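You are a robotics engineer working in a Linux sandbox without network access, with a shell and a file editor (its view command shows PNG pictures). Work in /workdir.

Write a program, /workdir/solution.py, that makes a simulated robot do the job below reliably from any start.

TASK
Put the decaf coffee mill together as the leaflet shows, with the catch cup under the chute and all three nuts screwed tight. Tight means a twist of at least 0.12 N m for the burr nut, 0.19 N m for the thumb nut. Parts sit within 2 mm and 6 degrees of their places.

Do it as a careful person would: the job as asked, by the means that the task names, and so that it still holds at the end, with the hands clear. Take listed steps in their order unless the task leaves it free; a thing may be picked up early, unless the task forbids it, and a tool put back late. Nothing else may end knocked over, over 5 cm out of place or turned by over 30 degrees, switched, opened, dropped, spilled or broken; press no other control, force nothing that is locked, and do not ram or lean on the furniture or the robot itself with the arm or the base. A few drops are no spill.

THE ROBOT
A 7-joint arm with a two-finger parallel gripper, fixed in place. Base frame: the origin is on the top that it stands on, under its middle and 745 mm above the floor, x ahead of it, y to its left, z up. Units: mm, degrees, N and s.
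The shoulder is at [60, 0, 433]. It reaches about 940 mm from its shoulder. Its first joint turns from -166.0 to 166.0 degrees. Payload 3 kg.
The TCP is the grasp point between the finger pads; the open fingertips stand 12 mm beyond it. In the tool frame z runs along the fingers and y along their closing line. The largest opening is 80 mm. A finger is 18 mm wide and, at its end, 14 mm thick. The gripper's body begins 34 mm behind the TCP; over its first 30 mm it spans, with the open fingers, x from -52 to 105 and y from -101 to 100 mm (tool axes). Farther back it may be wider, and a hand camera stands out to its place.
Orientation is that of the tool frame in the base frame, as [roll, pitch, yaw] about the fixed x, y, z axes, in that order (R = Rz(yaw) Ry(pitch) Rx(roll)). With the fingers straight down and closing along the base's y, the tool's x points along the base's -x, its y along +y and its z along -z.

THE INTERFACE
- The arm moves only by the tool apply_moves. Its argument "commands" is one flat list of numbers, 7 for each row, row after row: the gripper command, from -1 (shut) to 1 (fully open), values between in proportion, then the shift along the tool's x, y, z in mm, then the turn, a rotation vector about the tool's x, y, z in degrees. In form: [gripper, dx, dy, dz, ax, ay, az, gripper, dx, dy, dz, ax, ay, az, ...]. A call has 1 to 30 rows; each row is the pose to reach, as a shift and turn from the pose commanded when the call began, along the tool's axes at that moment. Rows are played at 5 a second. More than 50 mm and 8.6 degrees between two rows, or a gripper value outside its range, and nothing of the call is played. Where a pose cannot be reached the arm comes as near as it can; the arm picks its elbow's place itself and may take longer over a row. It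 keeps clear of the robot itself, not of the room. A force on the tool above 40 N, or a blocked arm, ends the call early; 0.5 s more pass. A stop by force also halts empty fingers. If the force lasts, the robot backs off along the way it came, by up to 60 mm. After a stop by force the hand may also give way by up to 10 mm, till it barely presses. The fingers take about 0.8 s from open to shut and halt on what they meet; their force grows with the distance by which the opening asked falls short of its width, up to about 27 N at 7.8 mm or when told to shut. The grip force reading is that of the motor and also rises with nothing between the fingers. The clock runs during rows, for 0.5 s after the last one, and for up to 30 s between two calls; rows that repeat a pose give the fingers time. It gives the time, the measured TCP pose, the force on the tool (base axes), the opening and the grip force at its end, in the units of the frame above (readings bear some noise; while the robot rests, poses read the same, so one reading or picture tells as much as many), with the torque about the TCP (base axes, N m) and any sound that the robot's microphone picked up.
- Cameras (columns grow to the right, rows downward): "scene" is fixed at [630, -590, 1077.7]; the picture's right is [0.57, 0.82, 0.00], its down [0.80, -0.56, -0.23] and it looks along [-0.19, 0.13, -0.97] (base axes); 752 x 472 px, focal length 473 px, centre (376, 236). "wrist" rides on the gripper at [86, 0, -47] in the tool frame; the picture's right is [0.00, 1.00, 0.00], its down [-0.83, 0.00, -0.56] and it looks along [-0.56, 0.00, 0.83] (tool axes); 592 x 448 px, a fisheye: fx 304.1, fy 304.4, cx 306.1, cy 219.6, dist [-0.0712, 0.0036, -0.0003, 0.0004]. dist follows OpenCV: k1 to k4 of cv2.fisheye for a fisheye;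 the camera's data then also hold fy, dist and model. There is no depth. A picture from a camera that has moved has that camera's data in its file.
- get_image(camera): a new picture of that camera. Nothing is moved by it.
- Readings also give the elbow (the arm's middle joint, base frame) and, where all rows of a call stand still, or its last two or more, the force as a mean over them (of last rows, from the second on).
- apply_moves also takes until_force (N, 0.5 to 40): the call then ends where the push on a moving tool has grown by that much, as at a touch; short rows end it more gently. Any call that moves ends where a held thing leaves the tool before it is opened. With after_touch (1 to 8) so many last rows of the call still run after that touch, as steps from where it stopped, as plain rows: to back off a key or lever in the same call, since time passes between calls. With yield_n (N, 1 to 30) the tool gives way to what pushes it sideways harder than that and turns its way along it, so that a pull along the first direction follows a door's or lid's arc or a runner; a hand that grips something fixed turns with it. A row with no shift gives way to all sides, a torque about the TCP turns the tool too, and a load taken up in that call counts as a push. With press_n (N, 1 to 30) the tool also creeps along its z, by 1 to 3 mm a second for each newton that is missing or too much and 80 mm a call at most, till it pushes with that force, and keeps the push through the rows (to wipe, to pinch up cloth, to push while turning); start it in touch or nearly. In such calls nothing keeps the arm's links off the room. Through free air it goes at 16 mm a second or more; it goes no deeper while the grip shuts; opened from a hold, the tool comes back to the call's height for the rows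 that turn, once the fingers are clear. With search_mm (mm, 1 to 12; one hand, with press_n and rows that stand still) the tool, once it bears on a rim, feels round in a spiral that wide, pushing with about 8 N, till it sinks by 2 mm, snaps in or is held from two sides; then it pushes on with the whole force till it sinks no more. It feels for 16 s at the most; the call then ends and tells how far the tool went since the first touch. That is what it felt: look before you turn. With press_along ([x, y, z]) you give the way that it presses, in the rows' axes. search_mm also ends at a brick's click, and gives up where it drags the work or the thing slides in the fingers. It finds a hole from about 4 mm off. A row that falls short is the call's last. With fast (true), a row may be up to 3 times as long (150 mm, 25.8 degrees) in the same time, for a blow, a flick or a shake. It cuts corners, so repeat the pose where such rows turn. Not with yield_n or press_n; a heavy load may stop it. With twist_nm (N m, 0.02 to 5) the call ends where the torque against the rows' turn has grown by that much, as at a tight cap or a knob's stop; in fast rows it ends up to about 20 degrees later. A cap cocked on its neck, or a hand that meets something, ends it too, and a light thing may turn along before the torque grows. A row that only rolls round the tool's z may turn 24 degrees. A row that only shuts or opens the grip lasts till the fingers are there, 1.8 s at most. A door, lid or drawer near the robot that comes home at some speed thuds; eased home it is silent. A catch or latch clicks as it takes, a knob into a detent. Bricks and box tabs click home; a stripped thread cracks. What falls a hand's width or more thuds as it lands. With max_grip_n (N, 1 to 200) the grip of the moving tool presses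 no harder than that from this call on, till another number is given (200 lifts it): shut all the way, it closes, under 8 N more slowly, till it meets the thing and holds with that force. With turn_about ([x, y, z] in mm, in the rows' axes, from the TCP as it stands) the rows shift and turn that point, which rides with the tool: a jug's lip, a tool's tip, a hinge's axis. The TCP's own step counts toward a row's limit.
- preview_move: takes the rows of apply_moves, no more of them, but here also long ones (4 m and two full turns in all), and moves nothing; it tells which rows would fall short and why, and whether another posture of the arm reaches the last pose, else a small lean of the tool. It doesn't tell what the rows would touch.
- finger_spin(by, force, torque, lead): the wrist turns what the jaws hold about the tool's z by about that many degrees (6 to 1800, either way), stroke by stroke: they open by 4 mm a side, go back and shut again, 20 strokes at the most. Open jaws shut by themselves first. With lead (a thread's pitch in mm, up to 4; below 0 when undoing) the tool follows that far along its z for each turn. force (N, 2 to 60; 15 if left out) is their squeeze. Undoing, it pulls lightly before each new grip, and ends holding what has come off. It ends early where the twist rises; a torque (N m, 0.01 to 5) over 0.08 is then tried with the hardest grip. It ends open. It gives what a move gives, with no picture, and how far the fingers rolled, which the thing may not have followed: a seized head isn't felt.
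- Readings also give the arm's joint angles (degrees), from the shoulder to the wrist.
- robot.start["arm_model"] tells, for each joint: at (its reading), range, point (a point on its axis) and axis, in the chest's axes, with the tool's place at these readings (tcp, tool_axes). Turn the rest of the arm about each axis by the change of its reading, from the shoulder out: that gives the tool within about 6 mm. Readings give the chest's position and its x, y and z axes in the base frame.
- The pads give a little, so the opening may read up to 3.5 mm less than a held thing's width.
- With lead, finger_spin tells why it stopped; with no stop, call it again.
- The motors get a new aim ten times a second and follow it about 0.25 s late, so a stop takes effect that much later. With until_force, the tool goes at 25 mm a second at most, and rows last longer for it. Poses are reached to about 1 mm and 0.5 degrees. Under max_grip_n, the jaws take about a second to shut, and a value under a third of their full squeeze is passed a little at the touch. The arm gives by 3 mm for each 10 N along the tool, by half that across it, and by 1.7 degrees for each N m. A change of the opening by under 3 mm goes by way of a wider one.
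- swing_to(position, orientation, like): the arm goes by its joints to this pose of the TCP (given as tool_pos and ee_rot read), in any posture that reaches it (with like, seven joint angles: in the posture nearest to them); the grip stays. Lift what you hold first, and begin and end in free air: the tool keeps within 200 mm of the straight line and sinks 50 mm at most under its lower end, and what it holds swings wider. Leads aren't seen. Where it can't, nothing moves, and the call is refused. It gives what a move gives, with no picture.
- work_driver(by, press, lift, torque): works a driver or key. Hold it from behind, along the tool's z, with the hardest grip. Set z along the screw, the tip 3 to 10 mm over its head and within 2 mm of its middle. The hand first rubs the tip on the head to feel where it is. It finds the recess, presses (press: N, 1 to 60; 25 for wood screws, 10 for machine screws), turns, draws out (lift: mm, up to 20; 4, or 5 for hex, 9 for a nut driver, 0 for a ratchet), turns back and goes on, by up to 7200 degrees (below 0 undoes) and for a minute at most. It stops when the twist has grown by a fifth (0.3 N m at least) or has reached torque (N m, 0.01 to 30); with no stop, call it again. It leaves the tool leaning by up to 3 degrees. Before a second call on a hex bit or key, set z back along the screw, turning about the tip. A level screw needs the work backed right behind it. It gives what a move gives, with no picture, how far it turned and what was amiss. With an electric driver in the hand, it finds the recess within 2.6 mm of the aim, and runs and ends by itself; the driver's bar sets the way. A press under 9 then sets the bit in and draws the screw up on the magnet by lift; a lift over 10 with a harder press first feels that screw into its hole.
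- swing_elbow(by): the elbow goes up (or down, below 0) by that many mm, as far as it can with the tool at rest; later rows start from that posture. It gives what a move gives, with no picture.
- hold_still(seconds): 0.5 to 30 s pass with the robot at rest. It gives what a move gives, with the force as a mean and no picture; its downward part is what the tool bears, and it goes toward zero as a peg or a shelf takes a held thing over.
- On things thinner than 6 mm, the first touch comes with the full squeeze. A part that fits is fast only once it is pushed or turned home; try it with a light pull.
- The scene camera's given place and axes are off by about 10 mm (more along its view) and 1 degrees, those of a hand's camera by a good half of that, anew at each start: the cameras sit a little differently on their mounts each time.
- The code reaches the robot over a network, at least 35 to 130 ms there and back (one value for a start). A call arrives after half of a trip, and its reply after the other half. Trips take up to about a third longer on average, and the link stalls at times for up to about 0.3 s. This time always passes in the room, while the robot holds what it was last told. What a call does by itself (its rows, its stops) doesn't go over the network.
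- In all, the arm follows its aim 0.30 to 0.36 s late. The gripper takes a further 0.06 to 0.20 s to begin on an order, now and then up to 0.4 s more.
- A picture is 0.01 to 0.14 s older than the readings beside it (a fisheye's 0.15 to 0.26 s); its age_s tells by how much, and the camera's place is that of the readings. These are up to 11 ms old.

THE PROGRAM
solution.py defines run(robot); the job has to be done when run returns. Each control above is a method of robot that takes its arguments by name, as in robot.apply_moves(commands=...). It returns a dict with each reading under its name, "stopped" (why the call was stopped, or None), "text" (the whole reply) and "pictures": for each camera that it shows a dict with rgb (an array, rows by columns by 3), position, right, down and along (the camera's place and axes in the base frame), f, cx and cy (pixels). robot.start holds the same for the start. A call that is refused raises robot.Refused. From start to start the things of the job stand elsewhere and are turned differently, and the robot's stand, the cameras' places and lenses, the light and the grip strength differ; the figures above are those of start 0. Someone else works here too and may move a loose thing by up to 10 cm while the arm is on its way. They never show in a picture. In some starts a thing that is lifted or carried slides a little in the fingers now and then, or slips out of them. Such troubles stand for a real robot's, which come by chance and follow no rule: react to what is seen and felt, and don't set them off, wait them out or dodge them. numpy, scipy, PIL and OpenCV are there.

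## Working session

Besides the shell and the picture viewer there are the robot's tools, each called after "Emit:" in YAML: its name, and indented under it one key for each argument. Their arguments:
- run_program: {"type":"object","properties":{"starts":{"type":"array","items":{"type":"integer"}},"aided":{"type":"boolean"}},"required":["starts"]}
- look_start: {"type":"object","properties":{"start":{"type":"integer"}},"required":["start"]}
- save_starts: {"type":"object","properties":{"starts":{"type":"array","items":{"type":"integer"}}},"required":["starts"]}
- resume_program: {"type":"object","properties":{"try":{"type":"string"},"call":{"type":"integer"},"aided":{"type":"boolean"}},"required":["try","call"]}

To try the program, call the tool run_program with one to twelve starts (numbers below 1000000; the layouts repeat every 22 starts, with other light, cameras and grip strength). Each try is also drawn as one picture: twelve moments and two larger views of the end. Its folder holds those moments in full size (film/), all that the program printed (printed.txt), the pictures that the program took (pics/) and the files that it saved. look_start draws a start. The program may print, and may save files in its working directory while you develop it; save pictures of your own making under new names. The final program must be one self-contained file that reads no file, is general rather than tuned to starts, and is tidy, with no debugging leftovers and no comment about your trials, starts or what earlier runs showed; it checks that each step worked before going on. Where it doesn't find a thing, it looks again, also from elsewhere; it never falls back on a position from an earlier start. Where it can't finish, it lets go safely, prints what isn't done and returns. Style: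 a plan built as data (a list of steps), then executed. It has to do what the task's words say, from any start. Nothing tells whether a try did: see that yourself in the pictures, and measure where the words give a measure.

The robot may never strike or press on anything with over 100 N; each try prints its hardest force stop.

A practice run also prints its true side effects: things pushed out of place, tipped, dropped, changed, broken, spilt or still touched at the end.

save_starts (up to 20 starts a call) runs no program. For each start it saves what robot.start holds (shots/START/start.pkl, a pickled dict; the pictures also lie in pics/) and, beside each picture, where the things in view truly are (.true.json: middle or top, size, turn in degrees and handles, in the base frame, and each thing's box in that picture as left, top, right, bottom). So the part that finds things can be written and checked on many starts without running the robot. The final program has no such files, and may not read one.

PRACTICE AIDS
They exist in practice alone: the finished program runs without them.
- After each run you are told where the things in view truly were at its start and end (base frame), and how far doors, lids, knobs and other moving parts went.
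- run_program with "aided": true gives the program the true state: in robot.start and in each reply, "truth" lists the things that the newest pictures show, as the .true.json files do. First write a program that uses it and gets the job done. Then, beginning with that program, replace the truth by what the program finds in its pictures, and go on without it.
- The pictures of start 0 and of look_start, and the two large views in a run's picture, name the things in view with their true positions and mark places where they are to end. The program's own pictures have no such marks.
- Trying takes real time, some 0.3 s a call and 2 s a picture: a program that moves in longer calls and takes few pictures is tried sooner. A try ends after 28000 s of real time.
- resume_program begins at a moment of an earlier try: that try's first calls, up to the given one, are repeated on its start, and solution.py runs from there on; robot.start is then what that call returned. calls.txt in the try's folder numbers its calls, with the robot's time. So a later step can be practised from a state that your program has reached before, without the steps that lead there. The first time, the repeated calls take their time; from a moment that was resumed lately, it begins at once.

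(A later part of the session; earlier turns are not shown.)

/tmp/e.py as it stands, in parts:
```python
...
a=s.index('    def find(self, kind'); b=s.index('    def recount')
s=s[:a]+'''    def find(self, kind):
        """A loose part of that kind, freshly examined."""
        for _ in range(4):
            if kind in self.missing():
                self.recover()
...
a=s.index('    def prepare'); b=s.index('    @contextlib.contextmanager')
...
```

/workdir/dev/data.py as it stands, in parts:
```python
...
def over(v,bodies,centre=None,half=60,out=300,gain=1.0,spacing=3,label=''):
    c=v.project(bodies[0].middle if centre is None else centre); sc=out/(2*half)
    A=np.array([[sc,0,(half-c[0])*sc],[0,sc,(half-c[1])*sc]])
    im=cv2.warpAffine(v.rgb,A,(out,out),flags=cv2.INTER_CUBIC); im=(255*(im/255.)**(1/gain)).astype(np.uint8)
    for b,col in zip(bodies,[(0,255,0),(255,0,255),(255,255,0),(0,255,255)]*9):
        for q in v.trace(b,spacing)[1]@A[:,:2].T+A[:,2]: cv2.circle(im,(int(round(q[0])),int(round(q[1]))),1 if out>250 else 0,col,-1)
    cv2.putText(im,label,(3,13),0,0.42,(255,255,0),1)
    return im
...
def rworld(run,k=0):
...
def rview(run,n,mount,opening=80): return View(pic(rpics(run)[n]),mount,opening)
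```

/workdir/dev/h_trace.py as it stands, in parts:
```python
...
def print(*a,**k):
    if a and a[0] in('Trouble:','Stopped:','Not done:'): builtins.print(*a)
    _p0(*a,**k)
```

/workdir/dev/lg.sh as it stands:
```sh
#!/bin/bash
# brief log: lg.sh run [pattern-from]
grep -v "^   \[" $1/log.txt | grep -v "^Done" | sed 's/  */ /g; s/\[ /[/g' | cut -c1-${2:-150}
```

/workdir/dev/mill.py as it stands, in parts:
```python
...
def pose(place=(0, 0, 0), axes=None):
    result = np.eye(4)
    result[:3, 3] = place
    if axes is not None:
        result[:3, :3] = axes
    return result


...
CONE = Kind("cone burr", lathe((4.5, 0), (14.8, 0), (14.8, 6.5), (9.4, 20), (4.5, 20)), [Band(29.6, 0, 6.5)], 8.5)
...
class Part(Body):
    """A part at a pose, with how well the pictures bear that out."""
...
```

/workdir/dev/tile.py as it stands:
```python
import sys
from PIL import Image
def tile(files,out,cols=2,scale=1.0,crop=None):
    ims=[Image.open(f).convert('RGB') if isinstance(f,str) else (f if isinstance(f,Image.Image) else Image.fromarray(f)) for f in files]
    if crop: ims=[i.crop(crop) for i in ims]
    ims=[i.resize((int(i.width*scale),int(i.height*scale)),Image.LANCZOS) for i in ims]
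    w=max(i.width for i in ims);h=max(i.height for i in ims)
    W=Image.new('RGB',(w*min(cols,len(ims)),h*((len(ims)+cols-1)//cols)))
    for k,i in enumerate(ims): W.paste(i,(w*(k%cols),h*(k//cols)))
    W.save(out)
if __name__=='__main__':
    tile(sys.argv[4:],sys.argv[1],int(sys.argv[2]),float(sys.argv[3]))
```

Emit:
run_program:
  starts: [47,49,52,59,23,26,32,34]
  aided: true

```text
start 47: the program ran to its end; ended at 1642 s after 649 calls; force stops 0; side effects: none; picture: runs/023_start47/film.png
truly, at the start (base frame, mm): catch cup middle [488.0, -148.0, 43.0], turned -113.0 degrees; sweeper wheel middle [603.0, 117.0, 20.0], turned 173.0 degrees; cone burr middle [710.0, 50.0, 10.0], turned 45.0 degrees; burr chamber middle [627.0, -181.0, 28.0], turned 18.0 degrees; ring burr middle [764.0, -29.0, 20.0], turned 57.0 degrees; bridge plate middle [244.0, 159.0, 28.0], turned 135.0 degrees; spring middle [353.0, -40.0, 35.0], turned 95.0 degrees; spring middle [403.0, 358.0, 7.0], turned 131.0 degrees; hopper middle [486.0, 230.0, 52.0], turned 79.0 degrees; hopper lid middle [339.0, 245.0, 28.0], turned -137.0 degrees; burr nut middle [651.0, -61.0, 20.0], turned -145.0 degrees; thumb nut middle [199.0, 268.0, 19.0], turned -43.0 degrees; thumb nut middle [148.0, 304.0, 19.0], turned 114.0 degrees; mill base middle [390.0, 72.0, 100.0], turned 135.0 degrees; blue parts board middle [417.0, 99.0, 14.0], turned 135.0 degrees
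truly, at the end (base frame, mm): catch cup middle [419.0, 100.0, 58.0], turned -99.0 degrees; burr chamber middle [379.0, 62.0, 136.0], turned 134.0 degrees; bridge plate middle [368.0, 51.0, 170.0], turned 135.0 degrees; hopper middle [368.0, 50.0, 206.0], turned 64.0 degrees; hopper lid middle [368.0, 50.0, 254.0], turned -165.0 degrees; thumb nut middle [398.0, 19.0, 181.0], turned 131.0 degrees; thumb nut middle [336.0, 81.0, 181.0], turned 53.0 degrees; mill base middle [389.0, 72.0, 100.0], turned 135.0 degrees; blue parts board middle [417.0, 99.0, 14.0], turned 135.0 degrees; coffee mill leaflet middle [361.0, -276.0, 133.0], turned 141.0 degrees
Trouble: the catch cup is no longer where it was
Trouble: the arm was stopped on its way: the held thing left the tool; the commanded pose is now the measured one
Trouble: the arm was stopped on its way: the held thing left the tool; the commanded pose is now the measured one

start 49: the program ran to its end; ended at 1775 s after 711 calls; force stops 0; side effects: none; picture: runs/023_start49/film.png
truly, at the start (base frame, mm): catch cup middle [758.0, -297.0, 26.0], turned -136.0 degrees; sweeper wheel middle [508.0, 113.0, 20.0], turned 76.0 degrees; cone burr middle [467.0, -193.0, 22.0], turned -103.0 degrees; burr chamber middle [685.0, -110.0, 28.0], turned 101.0 degrees; ring burr middle [632.0, 60.0, 13.0], turned -76.0 degrees; bridge plate middle [279.0, 53.0, 28.0], turned 135.0 degrees; spring middle [373.0, 248.0, 35.0], turned -175.0 degrees; spring middle [621.0, -30.0, 35.0], turned -53.0 degrees; hopper middle [284.0, 209.0, 52.0], turned -5.0 degrees; hopper lid middle [200.0, 273.0, 18.0], turned -99.0 degrees; burr nut middle [529.0, -232.0, 20.0], turned -101.0 degrees; thumb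 nut middle [440.0, 258.0, 7.0], turned -153.0 degrees; thumb nut middle [573.0, -1.0, 19.0], turned -151.0 degrees; coffee mill leaflet middle [386.0, -385.0, 133.0], turned 149.0 degrees; mill base middle [425.0, -35.0, 100.0], turned 135.0 degrees
truly, at the end (base frame, mm): catch cup middle [454.0, -7.0, 58.0], turned 106.0 degrees; burr chamber middle [416.0, -44.0, 136.0], turned 135.0 degrees; bridge plate middle [403.0, -56.0, 170.0], turned 134.0 degrees; hopper middle [403.0, -57.0, 206.0], turned -57.0 degrees; hopper lid middle [403.0, -57.0, 254.0], turned -114.0 degrees; thumb nut middle [372.0, -25.0, 181.0], turned -93.0 degrees; thumb nut middle [434.0, -88.0, 181.0], turned -157.0 degrees; mill base middle [425.0, -35.0, 100.0], turned 135.0 degrees; blue parts board middle [453.0, -7.0, 14.0], turned 135.0 degrees
Trouble: the burr nut is no longer where it was

start 52: the program ran to its end; ended at 2278 s after 741 calls; force stops 0; side effects: none; picture: runs/023_start52/film.png
truly, at the start (base frame, mm): catch cup middle [576.0, -217.0, 43.0], turned -55.0 degrees; sweeper wheel middle [467.0, -139.0, 20.0], turned -106.0 degrees; cone burr middle [431.0, -22.0, 22.0], turned -39.0 degrees; burr chamber middle [598.0, -58.0, 28.0], turned 151.0 degrees; ring burr middle [666.0, -181.0, 13.0], turned -57.0 degrees; bridge plate middle [209.0, 124.0, 28.0], turned 135.0 degrees; spring middle [367.0, 250.0, 35.0], turned 149.0 degrees; spring middle [508.0, 162.0, 23.0], turned 144.0 degrees; hopper middle [146.0, 257.0, 52.0], turned 118.0 degrees; hopper lid middle [243.0, 378.0, 28.0], turned 19.0 degrees; burr nut middle [317.0, 165.0, 20.0], turned 2.0 degrees; thumb nut middle [179.0, 22.0, 7.0], turned -101.0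 degrees; thumb nut middle [472.0, 123.0, 19.0], turned -81.0 degrees; mill base middle [354.0, 36.0, 100.0], turned 135.0 degrees
truly, at the end (base frame, mm): catch cup middle [384.0, 65.0, 58.0], turned -165.0 degrees; burr chamber middle [344.0, 27.0, 136.0], turned 134.0 degrees; ring burr middle [331.0, 15.0, 155.0], turned 156.0 degrees; bridge plate middle [333.0, 14.0, 170.0], turned 135.0 degrees; hopper middle [333.0, 14.0, 206.0], turned 43.0 degrees; hopper lid middle [332.0, 14.0, 254.0], turned -42.0 degrees; thumb nut middle [301.0, 45.0, 181.0], turned -149.0 degrees; thumb nut middle [363.0, -17.0, 181.0], turned -146.0 degrees; mill base middle [354.0, 36.0, 100.0], turned 135.0 degrees; coffee mill leaflet middle [286.0, -246.0, 133.0], turned 133.0 degrees; blue parts board middle [382.0, 64.0, 14.0], turned 135.0 degrees
Trouble: the arm was stopped on its way: the held thing left the tool; the commanded pose is now the measured one
Trouble: the arm was stopped on its way: the held thing left the tool; the commanded pose is now the measured one

start 59: the program ran to its end; ended at 1537 s after 540 calls; force stops 0; side effects: none; picture: runs/023_start59/film.png
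truly, at the start (base frame, mm): catch cup middle [574.0, 268.0, 43.0], turned 23.0 degrees; sweeper wheel middle [524.0, 478.0, 15.0], turned -125.0 degrees; cone burr middle [478.0, 287.0, 22.0], turned -74.0 degrees; burr chamber middle [677.0, 286.0, 28.0], turned -110.0 degrees; ring burr middle [657.0, 463.0, 23.0], turned -14.0 degrees; bridge plate middle [210.0, 235.0, 28.0], turned 180.0 degrees; spring middle [229.0, 455.0, 35.0], turned -174.0 degrees; spring middle [367.0, 385.0, 35.0], turned 66.0 degrees; hopper middle [-36.0, 308.0, 28.0], turned -64.0 degrees; hopper lid middle [75.0, 473.0, 25.0], turned 35.0 degrees; burr nut middle [268.0, 464.0, 20.0], turned -85.0 degrees; thumb nut middle [206.0, 138.0, 7.0], turned 115.0 degrees; thumb nut middle [394.0, 487.0, 7.0], turned -146.0 degrees; mill base middle [375.0, 276.0, 100.0], turned 180.0 degrees; blue parts board middle [375.0, 315.0, 14.0], turned 180.0 degrees
truly, at the end (base frame, mm): catch cup middle [376.0, 318.0, 58.0], turned 68.0 degrees; burr chamber middle [375.0, 263.0, 136.0], turned -180.0 degrees; ring burr middle [376.0, 246.0, 155.0], turned 151.0 degrees; bridge plate middle [376.0, 245.0, 170.0], turned 180.0 degrees; hopper middle [375.0, 245.0, 206.0], turned -94.0 degrees; hopper lid middle [375.0, 244.0, 254.0], turned 171.0 degrees; thumb nut middle [419.0, 245.0, 181.0], turned -78.0 degrees; thumb nut middle [331.0, 245.0, 181.0], turned -118.0 degrees; mill base middle [375.0, 276.0, 100.0], turned 180.0 degrees; blue parts board middle [375.0, 315.0, 14.0], turned 180.0 degrees; coffee mill leaflet middle [631.0, 10.0, 133.0], turned -168.0 degrees

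start 23: the program ran to its end; ended at 1876 s after 581 calls; force stops 0; side effects: none; picture: runs/023_start23/film.png
truly, at the start (base frame, mm): catch cup middle [628.0, -126.0, 43.0], turned -167.0 degrees; sweeper wheel middle [526.0, 51.0, 20.0], turned 159.0 degrees; cone burr middle [527.0, -218.0, 22.0], turned -17.0 degrees; burr chamber middle [716.0, -33.0, 23.0], turned -142.0 degrees; ring burr middle [732.0, -308.0, 19.0], turned 171.0 degrees; bridge plate middle [315.0, 18.0, 28.0], turned 135.0 degrees; spring middle [588.0, -59.0, 35.0], turned 102.0 degrees; spring middle [258.0, -57.0, 23.0], turned -177.0 degrees; hopper middle [238.0, 246.0, 40.0], turned 154.0 degrees; hopper lid middle [397.0, 212.0, 28.0], turned -84.0 degrees; burr nut middle [791.0, -257.0, 8.0], turned -144.0 degrees; thumb nut middle [489.0, 102.0, 19.0], turned -46.0 degrees; thumb nut middle [419.0, 18.0, 19.0], turned 138.0 degrees; coffee mill leaflet middle [367.0, -355.0, 133.0], turned 145.0 degrees; mill base middle [460.0, -70.0, 100.0], turned 135.0 degrees
truly, at the end (base frame, mm): catch cup middle [490.0, -42.0, 58.0], turned -122.0 degrees; burr chamber middle [451.0, -80.0, 136.0], turned 135.0 degrees; bridge plate middle [439.0, -92.0, 170.0], turned 135.0 degrees; hopper middle [439.0, -92.0, 206.0], turned 79.0 degrees; hopper lid middle [439.0, -93.0, 254.0], turned 110.0 degrees; thumb nut middle [407.0, -61.0, 181.0], turned -89.0 degrees; thumb nut middle [469.0, -123.0, 181.0], turned -98.0 degrees; mill base middle [460.0, -70.0, 100.0], turned 135.0 degrees; coffee mill leaflet middle [367.0, -355.0, 133.0], turned 145.0 degrees; blue parts board middle [488.0, -42.0, 14.0], turned 135.0 degrees

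start 26: the program ran to its end; ended at 725 s after 376 calls; force stops 0; side effects: none; picture: runs/023_start26/film.png
truly, at the start (base frame, mm): catch cup middle [769.0, -3.0, 37.0], turned 31.0 degrees; sweeper wheel middle [662.0, 34.0, 20.0], turned 78.0 degrees; cone burr middle [607.0, -151.0, 22.0], turned -163.0 degrees; burr chamber middle [712.0, -100.0, 28.0], turned 135.0 degrees; ring burr middle [698.0, -276.0, 23.0], turned 27.0 degrees; bridge plate middle [350.0, 53.0, 28.0], turned 135.0 degrees; spring middle [514.0, 199.0, 35.0], turned -158.0 degrees; spring middle [467.0, 82.0, 35.0], turned -164.0 degrees; hopper middle [230.0, 236.0, 40.0], turned 173.0 degrees; hopper lid middle [359.0, 191.0, 28.0], turned 117.0 degrees; burr nut middle [832.0, -216.0, 8.0], turned -16.0 degrees; thumb nut middle [566.0, 134.0, 19.0], turned 107.0 degrees; thumb nut middle [409.0, 260.0, 19.0], turned -93.0 degrees; mill base middle [496.0, -34.0, 100.0], turned 135.0 degrees; blue parts board middle [523.0, -7.0, 14.0], turned 135.0 degrees
truly, at the end (base frame, mm): catch cup middle [525.0, -6.0, 58.0], turned -164.0 degrees; sweeper wheel middle [474.0, -56.0, 134.0], turned -92.0 degrees; cone burr middle [605.0, -149.0, 22.0], turned -168.0 degrees; burr chamber middle [712.0, -100.0, 28.0], turned 135.0 degrees; ring burr middle [698.0, -276.0, 23.0], turned 27.0 degrees; bridge plate middle [350.0, 53.0, 28.0], turned 135.0 degrees; spring middle [514.0, 199.0, 35.0], turned -158.0 degrees; spring middle [467.0, 82.0, 35.0], turned -164.0 degrees; hopper middle [230.0, 236.0, 40.0], turned 173.0 degrees; hopper lid middle [359.0, 191.0, 28.0], turned 117.0 degrees; burr nut middle [832.0, -216.0, 8.0], turned -16.0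 degrees; thumb nut middle [566.0, 134.0, 19.0], turned 107.0 degrees; thumb nut middle [409.0, 260.0, 19.0], turned -93.0 degrees; mill base middle [496.0, -34.0, 100.0], turned 135.0 degrees; blue parts board middle [523.0, -7.0, 14.0], turned 135.0 degrees
Trouble: the cone burr is no longer where it was
Trouble: the cone burr is no longer where it was
Trouble: the cone burr is no longer where it was
Trouble: the cone burr is no longer where it was
Trouble: the arm was stopped on its way: the held thing left the tool; the commanded pose is now the measured one
Trouble: the cone burr is no longer where it was
Trouble: the cone burr is no longer where it was
Trouble: the cone burr is no longer where it was
Trouble: the cone burr is no longer where it was
Trouble: the cone burr is no longer where it was
Trouble: the cone burr is no longer where it was
Trouble: the cone burr is no longer where it was
Stopped: the cone burr could not be put on
Not done: slide the cone burr onto the shaft
Not done: screw the burr nut onto the shaft
Not done: set the burr chamber on, its chute over the cup
Not done: set the ring burr into the chamber
Not done: slide a spring onto the left post
Not done: slide a spring onto the right post
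Not done: slide the bridge plate onto both posts
Not done: screw a thumb nut onto the left post
Not done: screw a thumb nut onto the right post
Not done: set the hopper into the bridge plate
Not done: put the lid on the hopper

start 32: the program ran to its end; ended at 1444 s after 515 calls; force stops 0; side effects: none; picture: runs/023_start32/film.png
truly, at the start (base frame, mm): catch cup middle [805.0, -193.0, 31.0], turned -22.0 degrees; sweeper wheel middle [648.0, 106.0, 14.0], turned -62.0 degrees; cone burr middle [583.0, 67.0, 22.0], turned 149.0 degrees; burr chamber middle [687.0, -16.0, 28.0], turned 56.0 degrees; ring burr middle [600.0, -247.0, 23.0], turned -86.0 degrees; bridge plate middle [315.0, 89.0, 28.0], turned 135.0 degrees; spring middle [463.0, -156.0, 35.0], turned 124.0 degrees; spring middle [425.0, 203.0, 35.0], turned -158.0 degrees; hopper middle [237.0, 180.0, 52.0], turned 135.0 degrees; hopper lid middle [411.0, 305.0, 28.0], turned -78.0 degrees; burr nut middle [680.0, -102.0, 20.0], turned -83.0 degrees; thumb nut middle [246.0, 317.0, 7.0], turned -176.0 degrees; thumb nut middle [573.0, 174.0, 10.0], turned -145.0 degrees; mill base middle [460.0, 1.0, 100.0], turned 135.0 degrees; coffee mill leaflet middle [401.0, -350.0, 133.0], turned 143.0 degrees; blue parts board middle [488.0, 28.0, 14.0], turned 135.0 degrees
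truly, at the end (base frame, mm): catch cup middle [490.0, 29.0, 58.0], turned -157.0 degrees; burr chamber middle [451.0, -9.0, 136.0], turned 135.0 degrees; bridge plate middle [439.0, -21.0, 170.0], turned -46.0 degrees; hopper middle [438.0, -21.0, 206.0], turned 105.0 degrees; hopper lid middle [438.0, -21.0, 254.0], turned 132.0 degrees; thumb nut middle [407.0, 10.0, 181.0], turned 16.0 degrees; thumb nut middle [470.0, -52.0, 181.0], turned 83.0 degrees; mill base middle [460.0, 1.0, 100.0], turned 135.0 degrees; blue parts board middle [488.0, 28.0, 14.0], turned 135.0 degrees; coffee mill leaflet middle [401.0, -350.0, 133.0], turned 143.0 degrees

start 34: the program ran to its end; ended at 1714 s after 575 calls; force stops 0; side effects: none; picture: runs/023_start34/film.png
truly, at the start (base frame, mm): catch cup middle [654.0, 237.0, 43.0], turned 96.0 degrees; sweeper wheel middle [689.0, 460.0, 20.0], turned 34.0 degrees; cone burr middle [612.0, 481.0, 15.0], turned 95.0 degrees; burr chamber middle [520.0, 244.0, 28.0], turned 95.0 degrees; ring burr middle [691.0, 352.0, 23.0], turned 161.0 degrees; bridge plate middle [210.0, 235.0, 28.0], turned 180.0 degrees; spring middle [443.0, 447.0, 35.0], turned -178.0 degrees; spring middle [259.0, 362.0, 35.0], turned 156.0 degrees; hopper middle [240.0, 136.0, 40.0], turned 34.0 degrees; hopper lid middle [2.0, 397.0, 22.0], turned 102.0 degrees; burr nut middle [499.0, 444.0, 20.0], turned -137.0 degrees; thumb nut middle [334.0, 474.0, 12.0], turned 157.0 degrees; thumb nut middle [187.0, 340.0, 19.0], turned 56.0 degrees; mill base middle [375.0, 276.0, 100.0], turned 180.0 degrees; blue parts board middle [375.0, 315.0, 14.0], turned 180.0 degrees
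truly, at the end (base frame, mm): catch cup middle [375.0, 316.0, 58.0], turned 156.0 degrees; burr chamber middle [374.0, 262.0, 136.0], turned 180.0 degrees; ring burr middle [375.0, 244.0, 155.0], turned 131.0 degrees; bridge plate middle [375.0, 245.0, 170.0], turned 179.0 degrees; hopper middle [375.0, 245.0, 206.0], turned 67.0 degrees; hopper lid middle [375.0, 245.0, 254.0], turned 133.0 degrees; thumb nut middle [331.0, 245.0, 181.0], turned 76.0 degrees; thumb nut middle [419.0, 244.0, 181.0], turned -159.0 degrees; mill base middle [375.0, 276.0, 100.0], turned 180.0 degrees; coffee mill leaflet middle [595.0, 12.0, 133.0], turned -179.0 degrees; blue parts board middle [375.0, 315.0, 14.0], turned 180.0 degrees
Trouble: the arm was stopped on its way: the held thing left the tool; the commanded pose is now the measured one
```

```bash
cd /workdir; dev/lg.sh runs/023_start26 140 | grep -A14 "== slide the cone" ; for r in runs/023_*; do echo $r $(grep -c '!!' $r/log.txt) $(grep "^==" $r/log.txt | tail -1 | sed 's/.*cpu/cpu/') $(grep "   take" $r/log.txt | sed 's/.* sc \([0-9.]*\).*/\1/' | sort -n | head -4); done
```

```text
== slide the cone burr onto the shaft cpu 123
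 examine (2s): cone burr [606.6 -151.8 22. ] tilt 0.0 sc 1.01 pic38 TRUE d=[0.4 0.8 -0. ] tilt 0
 direct (3s): hold lean 0 at [0. 0. 13.5] c1.6 pick lean 0 c0.1 o45.6 put lean 0 c0.0
 take [0. 0.1 -0. ] z 12.0 cone burr [606.6 -151.7 22. ] tilt 0.0 sc 0.52 pic39 TRUE d=[0.4 0.7 0. ] tilt 0
Trouble: the cone burr is no longer where it was
 examine (2s): cone burr [606.6 -151.6 22. ] tilt 0.0 sc 1.01 pic42 TRUE d=[0.4 0.6 -0. ] tilt 0
 direct (4s): hold lean 0 at [0. 0. 13.5] c1.6 pick lean 0 c1.1 o45.6 put lean 0 c0.0
 take [-0.1 -0.2 -0. ] z 12.0 cone burr [606.5 -151.8 22. ] tilt 0.0 sc 0.52 pic43 TRUE d=[0.5 0.8 0. ] tilt 0
Trouble: the cone burr is no longer where it was
 examine (2s): cone burr [606.7 -151.7 22. ] tilt 0.0 sc 1.02 pic46 TRUE d=[0.3 0.7 -0. ] tilt 0
 direct (5s): hold lean 0 at [3.26 0. 13.5 ] c1.9 pick lean 0 c0.0 o45.6 put lean 0 c0.0
 take [-0.6 0. 0. ] z 12.0 cone burr [606.2 -151.7 22. ] tilt 0.0 sc 0.54 pic47 TRUE d=[0.8 0.7 -0. ] tilt 0
Trouble: the cone burr is no longer where it was
 examine (2s): cone burr [606.7 -151.7 22. ] tilt 0.0 sc 1.03 pic50 TRUE d=[0.3 0.7 -0. ] tilt 0
 direct (5s): hold lean 0 at [3.26 0. 13.5 ] c1.9 pick lean 0 c0.0 o45.6 put lean 0 c0.0
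runs/023_start23 0 cpu 287 0.80 0.91 0.91 0.94
runs/023_start26 0 cpu 123 0.52 0.52 0.52 0.53
runs/023_start32 0 cpu 240 0.57 0.83 0.85 0.95
runs/023_start34 0 cpu 307 0.80 0.82 0.88 0.90
runs/023_start47 0 cpu 301 0.06 0.79 0.90 0.94
runs/023_start49 0 cpu 325 0.01 0.70 0.79 0.80
runs/023_start52 0 cpu 554 0.63 0.70 0.77 0.79
runs/023_start59 0 cpu 356 0.67 0.71 0.72 0.91
```

```bash
cd /workdir; sed -n 1,152p src/d_sight.py | sed -n '6,152p'; sed -n '183,295p' src/d_sight.py; cat > dev/r8.py <<'E'
from data import *
run='/workdir/runs/023_start26'; W,F=rworld(run,2)
p=Part(CONE,pose((606.6,-151.8,12)))
ims=[over(rview(run,n,W.mount,45),[p],half=50,out=300,gain=1.0,spacing=6) for n in (38,39,47)]
Image.fromarray(np.hstack(ims)).save('/workdir/v/a.png')
E
cd dev; python3 r8.py; cat ../runs/02*/log.txt ../runs/019*/log.txt | grep "   take" | sed 's/.*z [-0-9.]* \(.*\) \[.*\] tilt.* sc \([0-9.]*\).*d=\(.*\) tilt.*/\2 \1 \3/' | sort -n | head -32 | grep -v "0.5[2-4] cone" | tr -s ' ' | tr '\n' ';'
```

```text
def sample(image, pixels):
    """The image between its pixels."""
    flat = np.clip(pixels.reshape(len(pixels), -1, 2), -9999, 9999).astype(np.float32)
    values = cv2.remap(image, flat, None, cv2.INTER_LINEAR)
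    return values.reshape(pixels.shape[:-1] + image.shape[2:])


def redness(rgb):
    return np.log((rgb[..., 0] + 4.0) / (rgb[..., 2] + 4.0))


class View:
    """A picture with its camera. `mount` corrects the place that the robot gives for the camera."""

    BINS = 8

    def __init__(self, picture, mount=np.eye(4), opening=80):
        self.rgb = np.ascontiguousarray(picture["rgb"], np.uint8)
        self.size = np.array(self.rgb.shape[1::-1])
        axes = np.array([picture["right"], picture["down"], picture["along"]], float).T
        self.given = pose(picture["position"], Rotation.from_matrix(axes).as_matrix())
        self.focal = np.array([picture["f"], picture.get("fy", picture["f"])])
        self.centre = np.array([picture["cx"], picture["cy"]])
        self.bend = np.r_[picture["dist"][::-1], 1] if "dist" in picture else None
        self.tool = self.given @ inverse(HAND_CAMERA)
        self.opening = opening
        self.edge_maps = {}
        self.remount(mount)
        self.cast = np.percentile(redness(self.rgb[self.free > 0][::50]), 70)

    def remount(self, mount):
        self.frame = self.given @ mount
        self.eye = self.frame[:3, 3]
        on_hand = self.bend is not None
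        self.free = self.uncovered([Body(fingers(self.opening) + HAND_BODY[:1], self.tool)] * on_hand)

    def uncovered(self, bodies):
        """A mask of the pixels within the lens's circle that the bodies leave free."""
        grid = np.mgrid[1.5:self.size[1]:4, 1.5:self.size[0]:4][::-1].transpose(1, 2, 0)
        free = norm(grid - self.centre) < 0.97 * self.focal[0]
        far = self.eye + 2000 * self.rays(grid)
        for body in bodies:
            free[free] = ~body.hides(self.eye, far[free])
        free = cv2.resize(free.astype(np.uint8), tuple(self.size), interpolation=cv2.INTER_NEAREST)
        return cv2.erode(free, np.ones((9, 9)), borderValue=0)

    def project(self, points, frame=None):
        local = into(self.frame if frame is None else frame, points)
        if self.bend is None:
            scale = 1 / np.maximum(local[..., 2], 1e-3)
        else:
            across = np.maximum(norm(local[..., :2]), 1e-9)
            theta = np.minimum(np.arctan2(across, local[..., 2]), 1.5)
            scale = theta * np.polyval(self.bend, theta * theta) / across
        return local[..., :2] * scale[..., None] * self.focal + self.centre

    def rays(self, pixels):
        flat = (pixels - self.centre) / self.focal
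        out = np.maximum(norm(flat), 1e-9)
        theta = np.arctan(out)
        for _ in range(0 if self.bend is None else 8):
            theta = out / np.polyval(self.bend, theta * theta)
        local = np.concatenate([flat * (np.sin(theta) / out)[..., None], np.cos(theta)[..., None]], -1)
        return local @ self.frame[:3, :3].T

    def index(self, pixels):
        column, row = np.moveaxis(np.clip(pixels + 0.5, 0, self.size - 1).astype(np.int32), -1, 0)
        return row, column

    def shows(self, points, screens=()):
        """Which points are in the picture, hidden neither by the hand nor by the screening bodies."""
        seen = self.free[self.index(self.project(points))] > 0
        for body in screens:
            seen[seen] = ~body.hides(self.eye, points[seen])
        return seen

    def tint(self, points):
        """How much redder than blue the points look, rid of the camera's cast."""
        return redness(self.rgb[self.index(self.project(points))]) - self.cast

    def warm(self, points):
        return self.tint(points) > 0.14

    def grain(self, point):
        """The size of a pixel at that point."""
        return norm(point - self.eye) / self.focal[0]

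    def trace(self, body, spacing, screens=()):
        """A body's visible outline: its points, their pixels and the normals in the picture."""
        step = spacing * self.grain(body.middle)
        points, along = outline(body.solids, into(body.frame, self.eye), step)
        points, along = carry(body.frame, points), along @ body.frame[:3, :3].T
        seen = self.shows(points, screens)
        points, along = points[seen], along[seen]
        pixels = self.project(points)
        return points, pixels, unit(self.project(points + 0.1 * along) - pixels)[:, ::-1] * (1, -1)

    def edge_map(self, slack):
        """For each direction, how clearly an edge runs within `slack` pixels, from 0 to 255."""
        if slack not in self.edge_maps:
            image = cv2.GaussianBlur(self.rgb.astype(np.float32), (0, 0), 0.7)
            dx, dy = (cv2.Scharr(image, -1, *order) / 32 for order in ((1, 0), (0, 1)))
            level = 1.5 + cv2.blur(image.mean(axis=2), (5, 5)) / 40
            strongest = np.sqrt(np.sum(dx * dx + dy * dy, axis=2)) + 1e-3
            crisp = np.clip(strongest / cv2.dilate(strongest, np.ones((3, 3))), 0, 1) ** 4
            excess = np.maximum(strongest - 0.5 * cv2.blur(np.minimum(strongest, 3 * level), (9, 9)), 0)
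            clear = crisp * excess ** 2 / (excess ** 2 + level ** 2)
            maps = []
            for way in heading(180 * np.arange(self.BINS) / self.BINS).astype(np.float32):
                agree = np.clip(norm(dx * way[0] + dy * way[1]) / strongest / 0.97, 0, 1) ** 8
                wide = cv2.dilate(255 * clear * agree, np.ones((2 * slack + 1,) * 2))
                maps.append(cv2.GaussianBlur(wide, (0, 0), 0.4 + 0.4 * slack).astype(np.uint8))
            self.edge_maps[slack] = np.array(maps)
        return self.edge_maps[slack]

    def evidence(self, pixels, normals, slack):
        bins = np.round(bearing(normals.T) * self.BINS / 180).astype(int) % self.BINS
        return self.edge_map(slack)[(bins, *self.index(pixels))].sum(axis=-1) / 255

    def edge_votes(self, body, shifts, slack, spacing, screens=()):
        """The edge evidence summed along the body's outline for each shift, and the most possible."""
        points, pixels, normals = self.trace(body, spacing, screens)
        if body.reach < 0.3 * norm(body.middle - self.eye):
            moved = self.project(body.middle + shifts) - self.project(body.middle)
            pixels = pixels.astype(np.float32) + moved[:, None].astype(np.float32)
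        else:
            pixels = self.project(points + shifts[:, None])
        return self.evidence(pixels, normals, slack), len(points)

    def nearest_edges(self, pixels, normals, span):
        """How far along each normal the likeliest edge lies, and a weight for how clear it is."""
        steps = np.arange(-span - 1, span + 1.01, 0.5)
        line = pixels[:, None] + steps[:, None] * normals[:, None]
        side = (normals[:, ::-1] * (1, -1))[:, None]
        profile = np.mean([sample(self.rgb, line + k * side) for k in (-1.2, 0, 1.2)], axis=0)
        profile = ndimage.gaussian_filter1d(profile, 0.8, axis=1, mode="nearest")
        slope = norm(profile[:, 2:] - profile[:, :-2])
        peak = (slope[:, 1:-1] >= slope[:, 2:]) & (slope[:, 1:-1] > slope[:, :-2])
        merit = peak * np.sqrt(slope[:, 1:-1]) * np.exp(-0.5 * (steps[2:-2] / (0.6 * span)) ** 2)
        best, rows = merit.argmax(axis=1), np.arange(len(pixels))
        before, top, after = (slope[rows, best + k] for k in range(3))
        shift = np.clip(0.25 * (before - after) / np.minimum(before - 2 * top + after, -1e-6), -0.5, 0.5)
        level = 1.5 + profile.mean(axis=(1, 2)) / 40
        return steps[best + 2] + shift, peak.any(axis=1) * np.clip((top / level - 0.6) / 1.5, 0, 1)


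def edge_score(views, body, shifts=np.zeros((1, 3)), slack=1, spacing=3, screens=()):
    """The share of the body's outline that the pictures show as edges, for each shift."""
    votes, most = zip(*[view.edge_votes(body, shifts, slack, spacing, screens) for view in views])
    return np.sum(votes, axis=0) / (sum(most) + 30 / spacing)


def edge_equations(view, body, span, screens=(), spacing=2.5, search=0):
    """For the outline's points: how many pixels each lies off its edge, how that changes as the
    point moves, and its weight. The outline as a whole may first move by `search` pixels."""
    points, pixels, normals = view.trace(body, spacing, screens)
    if not len(points):
        return points, points, np.zeros(0), np.zeros(0)
    slopes = np.stack([np.sum((view.project(points + 0.01 * axis) - pixels) * normals, axis=1)
                       for axis in (X, Y, Z)], axis=1) / 0.01
    moves = lattice(around(search, 1.5), around(search, 1.5)).reshape(-1, 2)
    move = moves[view.evidence(pixels + moves[:, None], normals, 2).argmax()] if search else moves[0]
    misses, weights = view.nearest_edges(pixels + move, normals, span)
    return points, slopes, misses + normals @ move, weights


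def motion_terms(frame, points, slopes):
    """The same slopes for a shift and a turn (degrees) in the axes of a frame."""
    slopes = slopes @ frame[:3, :3]
    return np.hstack([slopes, np.radians(np.cross(into(frame, points), slopes))])


def robust_step(terms, misses, weights, scale, stiffness, strain=0):
    """The step that cancels the misses, with no regard to outliers, held back by springs."""
    step = np.zeros(terms.shape[1])
    for widen in (3, 2, 1.5, 1, 1, 1):
        trust = weights / (1 + ((misses - terms @ step) / (widen * scale)) ** 2) ** 2
        step = np.linalg.solve(terms.T @ (terms * trust[:, None]) + np.diag(stiffness),
                               terms.T @ (trust * misses) - stiffness * strain)
    return step


def level_shift(view, body, screens):
    """The level shift that puts the body's outline on the picture's edges."""
    shift = np.zeros(3)
    for span in (4, 3, 2, 1.5):
        _, slopes, misses, weights = edge_equations(view, Body(body.solids, pose(shift) @ body.frame), span, screens)
        shift[:2] += robust_step(slopes[:, :2], misses, weights, 0.25 * span, np.array([30, 30]), shift[:2])
    return shift


def calibrate(views, mill, mount):
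    """Fits the mill's pose and the hand camera's mount together."""
    for span, search in ((6, 18), (5, 12), (4, 6), (3, 3), (2, 0), (2, 0), (1.5, 0), (1.5, 0)):
        rows = []
        for view, solids in itertools.product(views, (MILL, BOARD)):
            screens = [Body(MILL, mill), Body(ROBOT_PLATE)] if solids is BOARD else []
            points, slopes, misses, weights = edge_equations(view, Body(solids, mill), span, screens, 4, search)
            rows.append((np.hstack([motion_terms(mill, points, slopes)[:, [0, 1, 5]],
                                    -motion_terms(view.frame, points, slopes)]), misses, weights))
        terms, misses, weights = map(np.concatenate, zip(*rows))
        step = robust_step(terms, misses, weights, 0.25 * span, np.array([1, 1, 5, 5, 5, 5, 50, 50, 50]))
        mill, mount = mill @ pose((*step[:2], 0)) @ turn(Z, step[2]), mount @ nudge(step[3:])
        for view in views:
            view.remount(mount)
    return mill, mount


def find_board(views):
    """The pose of the blue board's middle, up to a half turn; None if too little of it shows."""
    cell, half = 5, 1100
    ground = lattice(np.arange(-half, half + 1, cell), np.arange(-half, half + 1, cell), [BOARD_TOP])[:, :, 0]
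    blue, seen = np.zeros((2, *ground.shape[:2]), np.float32)
    for view in views:
        weight = view.shows(ground) / view.grain(ground) ** 3
        blue += weight * (view.tint(ground) < -0.35)
        seen += weight
    evidence = np.where(seen > 0, np.minimum(2 * blue / (seen + 1e-9), 1) - 0.3, 0).astype(np.float32)
    length, depth = (2 * BOARD_HALF[:2] / cell).astype(int) | 1
    best, frame = 0.3, None
    for yaw in np.arange(0, 180, 1.0):
        at = (carry(turn(Z, yaw), ground)[..., 1::-1] + half) / cell
        score = cv2.blur(sample(evidence, at), (depth, length))
        if score.max() > best:
            best, frame = score.max(), turn(Z, yaw) @ pose(ground.reshape(-1, 3)[score.argmax()] * (1, 1, 0))
    return frame


def best_standing(views, solids, frame, xs, ys, yaws, slack, spacing):
    """The score and pose at which the solids match best, among shifts and turns on the table."""
    shifts = lattice(xs, ys, [0]).reshape(-1, 3) @ frame[:3, :3].T
    found = []
    for yaw in yaws:
        scores = edge_score(views, Body(solids, frame @ turn(Z, yaw)), shifts, slack, spacing)
        found.append((scores.max(), pose(shifts[scores.argmax()]) @ frame @ turn(Z, yaw)))
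    return max(found, key=lambda entry: entry[0])


def find_mill(views, board):
    """The mill's rough pose on the board."""
    tries = [best_standing(views, MILL, board @ turn(Z, half_turn) @ pose(-BOARD_MIDDLE),
                           around(24, 4), around(24, 4), (-2, 0, 2), 3, 6) for half_turn in (0, 180)]
    return max(tries, key=lambda entry: entry[0])[1]


def find_leaflet(views, mill):
    """The score and pose of the leaflet that stands behind the board."""
    tries = [best_standing(views, LEAFLET, mill @ pose((x, 290, 0)), around(60, 10), around(130, 8),
                           around(30, 2), 3, 14) for x in around(480, 120)]
    tries = [best_standing(views, LEAFLET, frame, around(12, 2), around(12, 2), around(3, 0.5), 1, 8)
             for _, frame in tries]
    return max(tries, key=lambda entry: entry[0])


def find_table(views, mill):
    """The table's top, whose front edge runs along the board."""
    rim = [Box((-500, 0, -1), (500, 1, 0))]
    edge = best_standing(views, rim, mill @ pose((0, -310, 0)), [0], around(80, 1), [0], 1, 8)[1]
    return Body([Box((-900, 0, -30), (900, 800, 0))], edge)
 take [-0.1 -0.1 0. ] z 14.0 thumb nut [438.8 257.6 7. ] tilt 180.0 sc 0.91 pic165; take [1. 0.4 0. ] z 14.0 thumb nut [443. 256.8 7. ] tilt 180.0 sc 0.79 pic175;0.00 hopper lid [-73.8 53.6 0.5];0.01 burr nut [ 66.3 -28.1 0. ];0.06 catch cup [49.2 79.5 0. ];0.08 catch cup [57.7 72.4 -0. ];0.12 cone burr [ 11.4 -47.5 -5.9];0.47 catch cup [-0.1 1.2 1.4];0.48 catch cup [0. 1.1 1.3];0.56 cone burr [0.4 0.5 0. ];0.57 burr nut [ 0.9 -0.7 0. ];0.58 burr nut [-0.8 0.2 0.1];0.58 ring burr [-0.8 0.2 0.1];0.60 burr nut [0.7 0.4 0. ];0.62 burr nut [ 0.2 -0.2 0. ];0.63 burr nut [ 0.2 -1.2 0. ];0.64 burr nut [0.4 0.5 0. ];0.65 cone burr [-1.3 -0.4 0.4];0.66 cone burr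 [ 0.6 -0.2 0. ];0.66 cone burr [-0.2 0.4 -0.3];
```

View /workdir/v/a.png

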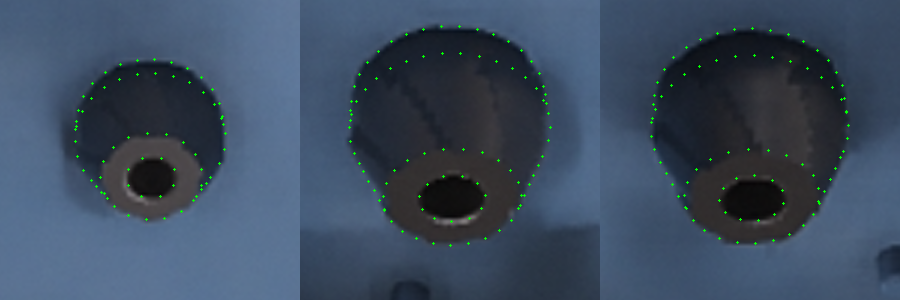

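```bash
cd /workdir; cat > dev/r9.py <<'E'
import re,glob,sys,collections,numpy as np
D=collections.defaultdict(list)
for f in sorted(sum((glob.glob(p+'/log.txt') for p in sys.argv[1:]),[])):
    for l in open(f):
        m=re.match(r' +(look_at_seat|examine|look_in_hand).* (?:z [-\d.]+|\]|\S+:) ([a-z ]+) \[[^\]]*\] tilt ([\d.]+) sc ([\d.]+)',l)
        if m: D[m.group(1),m.group(2)].append(float(m.group(4)))
for w in('examine','look_at_seat'):
    print(w,'; '.join(f"{k[1]} {np.sort(v)[:3].tolist()} med {np.median(v):.2f}" for k,v in D.items() if k[0]==w))
E
python3 dev/r9.py 'runs/02[23]*'; grep -n "SURE\|LIKELY" src/e_find.py | head -3; for r in 52 47 34; do dev/lg.sh runs/023_start$r 135 | grep -A4 "left the tool"; done
```

```text
examine thumb nut [0.8, 0.83, 0.9] med 1.08; catch cup [0.84, 0.88, 0.91] med 1.02; sweeper wheel [1.06, 1.07, 1.07] med 1.10; cone burr [0.83, 0.91, 0.95] med 1.01; burr nut [0.93, 0.98, 1.05] med 1.09; burr chamber [0.98, 0.98, 0.99] med 1.04; ring burr [1.05, 1.05, 1.06] med 1.08; spring [0.71, 0.78, 0.81] med 1.19; bridge plate [1.06, 1.08, 1.08] med 1.12; hopper [0.9, 0.91, 0.93] med 1.10; hopper lid [0.86, 0.89, 0.94] med 1.01
look_at_seat catch cup [0.45, 0.61, 0.73] med 0.90; sweeper wheel [0.8, 0.83, 0.85] med 0.90; cone burr [0.62, 0.65, 0.65] med 0.71; burr nut [0.88, 0.93, 0.97] med 1.09; burr chamber [0.82, 0.86, 0.89] med 0.96; ring burr [0.8, 0.86, 0.91] med 1.00; spring [0.8, 0.85, 0.86] med 1.01; bridge plate [1.0, 1.0, 1.02] med 1.03; thumb nut [0.87, 0.88, 0.89] med 1.00; hopper [0.95, 0.98, 1.01] med 1.04; hopper lid [0.56, 0.77, 0.81] med 0.93
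7:SURE, LIKELY = 0.85, 0.7     # scores of a match; a part in plain sight has about 1
200:            enough = least if tier == 2 else max(least, SURE)
Trouble: the arm was stopped on its way: the held thing left the tool; the commanded pose is now the measured one
 search (2s): ['catch c 1.01 0', 'missing', []]
 examine (2s): catch cup [578.1 -210.5 43. ] tilt 0.0 sc 1.05 pic44 TRUE d=[-0.1 -0.5 -0. ] tilt 0
 direct (6s): hold lean -5 at [0.26 0. 59.49] c1.0 pick lean -5 c0.0 o68 put lean -5 c0.7
 take [-0. -0.2 -0. ] z 12.0 catch cup [578. -210.8 43. ] tilt 0.0 sc 1.04 pic45 TRUE d=[-0. -0.2 0. ] tilt 0
--
Trouble: the arm was stopped on its way: the held thing left the tool; the commanded pose is now the measured one
 search (5s): ['thumb n 0.81 1', 'missing', []]
 examine (2s): thumb nut [471.9 123.5 19. ] tilt 0.0 sc 1.10 pic128 TRUE d=[0.1 -0.5 -0. ] tilt 0
 direct (2s): hold lean 0 at [0. 0. 19.] c1.2 pick lean 0 c0.0 o41.7 put lean 0 c2.2
 take [0.4 0.2 0. ] z 12.0 thumb nut [472.3 123.7 19. ] tilt 0.0 sc 1.04 pic129 TRUE d=[-0.3 -0.7 -0. ] tilt 0
Trouble: the arm was stopped on its way: the held thing left the tool; the commanded pose is now the measured one
 search (6s): ['catch c 0.86 90', 'missing', []]
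 examine (2s): catch cup [502.3 -66.3 38.1] tilt 90.0 sc 0.96 pic44 TRUE d=[0.7 0.3 -0.1] tilt 90
 direct (1s): hold lean -40 at [1.93 0. 42.8 ] c0.9 pick lean 50 c1.7 o68 put lean -40 c0.8
 take [-0.4 -0.4 0. ] z 38.1 catch cup [501.9 -66.8 38.1] tilt 90.0 sc 0.90 pic45 TRUE d=[1.1 0.8 -0.1] tilt 90
--
Trouble: the arm was stopped on its way: the held thing left the tool; the commanded pose is now the measured one
 search (1s): ['hopper 1.00 0', 'missing', []]
 examine (2s): hopper lid [417.5 252.3 27.5] tilt 0.0 sc 1.07 pic141 TRUE d=[0.5 -0.3 0.5] tilt 0
 direct (1s): hold lean -5 at [0.26 0. 28.49] c0.9 pick lean -5 c0.0 o33.6 put lean -5 c0.3
 take [-0.2 -0.6 0. ] z 12.0 hopper lid [417.3 251.7 27.5] tilt 0.0 sc 0.95 pic142 TRUE d=[0.7 0.3 0.5] tilt 0
Trouble: the arm was stopped on its way: the held thing left the tool; the commanded pose is now the measured one
 search (7s): ['burr ch 0.94 0', 'missing', []]
 examine (2s): burr chamber [526.5 246.5 28. ] tilt 0.0 sc 0.98 pic65 TRUE d=[0.5 0.5 0. ] tilt 0
 direct (5s): hold lean 0 at [-0. 0. 31.5] c0.8 pick lean 0 c0.7 o74 put lean 0 c0.3
 take [0.3 -0.1 0. ] z 12.0 burr chamber [526.8 246.3 28. ] tilt 0.0 sc 0.95 pic66 TRUE d=[0.2 0.7 0. ] tilt 0
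```

```bash
cd /workdir; dev/lg.sh runs/023_start47 135 | grep -B7 -A12 "'hopper 1.00 0', 'missing', \[\]" | cut -c1-130; dev/lg.sh runs/023_start23 100 | grep -c examine; dev/lg.sh runs/023_start49 120 | grep "examine.*thumb\|parking (\|put lean" | tail -22 | head -18
```

```text
 look_at_seat [-0.4 0.1 0.5] z 167.5 hopper [367.1 50.2 207. ] tilt 0.1 sc 1.15 pic129 TRUE d=[0.9 -0.2 -1. ] tilt 0
== put the lid on the hopper cpu 301
 examine (3s): hopper lid [339.2 245.5 27.5] tilt 0.0 sc 1.03 pic132 TRUE d=[-0.2 -0.5 0.5] tilt 0
 direct (1s): hold lean -5 at [0.26 0. 28.49] c0.9 pick lean -5 c0.0 o33.6 put lean -5 c0.2
 take [-0. 0.1 0. ] z 12.0 hopper lid [339.1 245.6 27.5] tilt 0.0 sc 1.00 pic133 TRUE d=[-0.1 -0.6 0.5] tilt 0
 look_in_hand (0s): moved [-0. 0.1 -0.6] turned [-0. 0. -0.] hopper lid [337.8 245.9 73.3] tilt 0.2 sc 0.66 pic134 TRUE d=[0.2 -0.
Trouble: the arm was stopped on its way: the held thing left the tool; the commanded pose is now the measured one
 search (1s): ['hopper 1.00 0', 'missing', []]
 examine (2s): hopper lid [417.5 252.3 27.5] tilt 0.0 sc 1.07 pic141 TRUE d=[0.5 -0.3 0.5] tilt 0
 direct (1s): hold lean -5 at [0.26 0. 28.49] c0.9 pick lean -5 c0.0 o33.6 put lean -5 c0.3
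 take [-0.2 -0.6 0. ] z 12.0 hopper lid [417.3 251.7 27.5] tilt 0.0 sc 0.95 pic142 TRUE d=[0.7 0.3 0.5] tilt 0
 look_in_hand (0s): moved [-0.1 0.2 -0.9] turned [-0. -0. -0.] hopper lid [416.3 251.3 74.3] tilt 0.1 sc 0.96 pic143 TRUE d=[0.7 -
 look_in_hand (0s): moved [-0. 0. -0.] turned [-0. -0. -0.] hopper lid [366.9 50.4 281.7] tilt 0.1 sc 0.87 pic144 TRUE d=[1.1 -0.4
 look_at_seat [-0.1 -0. -0. ] z 240.0 hopper lid [367.3 50.1 255.5] tilt 0.3 sc 0.88 pic145 TRUE d=[0.7 -0.1 -1.5] tilt 0
 look_at_seat [0.2 0.5 0.2] z 27.7 catch cup [418.5 101.6 58.7] tilt 0.3 sc 0.94 pic148 TRUE d=[0.5 -1.6 -0.7] tilt 0
 look_at_seat [-0.3 0.2 0.2] z 239.7 hopper lid [367.2 50.4 255.2] tilt 0.1 sc 0.96 pic151 TRUE d=[0.8 -0.4 -1.2] tilt 0
15
 direct (1s): hold lean 0 at [0. 0. 15.5] c0.9 pick lean 0 c0.0 o38 put lean 0 c0.1
 direct (1s): hold lean 0 at [0. 0. 15.5] c0.9 pick lean 0 c0.0 o38 put lean 0 c0.1
 direct (4s): hold lean 0 at [-0. -0. 31.5] c0.8 pick lean 0 c0.0 o74 put lean 0 c0.3
 direct (11s): hold lean 0 at [0. 0. 21.5] c0.7 pick lean 5 c0.0 o70 put lean 0 c0.5
 direct (6s): hold lean 0 at [0. 0. 39.5] c0.7 pick lean 0 c0.0 o30.8 put lean 0 c0.3
 direct (9s): hold lean -5 at [0.26 0. 43.49] c0.8 pick lean -5 c0.0 o30.8 put lean -5 c0.3
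 direct (3s): hold lean 10 at [-0.52 0. 7.45] c1.1 pick lean 10 c0.3 o72 put lean 10 c0.3
 examine (2s): thumb nut [573.3 -0.5 19. ] tilt 0.0 sc 1.10 pic121 TRUE d=[-0.3 -0.5 -0. ] tilt 0
 direct (2s): hold lean 0 at [0. 0. 19.] c1.2 pick lean 0 c0.0 o41.7 put lean 0 c0.1
 examine (2s): thumb nut [440.3 258.5 7. ] tilt 180.0 sc 0.95 pic128 TRUE d=[-0.3 -0.5 0. ] tilt 180
 by_parking (2s): hold lean 150 at [-1.5 -0. -4.6] c2.7 pick lean -30 c0.4 o41.7 put lean 50 c1.2
 parking (0s): lean 50 at [548. 50. 29.] tilt 100
 examine (3s): thumb nut [539.2 53.8 24.7] tilt 90.0 sc 0.83 pic134 TRUE d=[-0.2 -0.8 -0.7] tilt 90
 by_parking (9s): hold lean -85 at [2.99 0. 8.76] c1.2 pick lean 5 c0.0 o41.7 put lean 5 c0.0
 parking (0s): lean 5 at [540. 50. 27.] tilt 90
 examine (2s): thumb nut [537.1 49.6 24.7] tilt 90.0 sc 0.90 pic140 TRUE d=[-0.1 -0.6 -0.7] tilt 90
 by_parking (4s): hold lean 55 at [-5.71 0. 14.72] c1.4 pick lean -35 c0.6 o41.7 put lean 50 c1.2
 parking (0s): lean 50 at [599. -205. 28.] tilt 5
```

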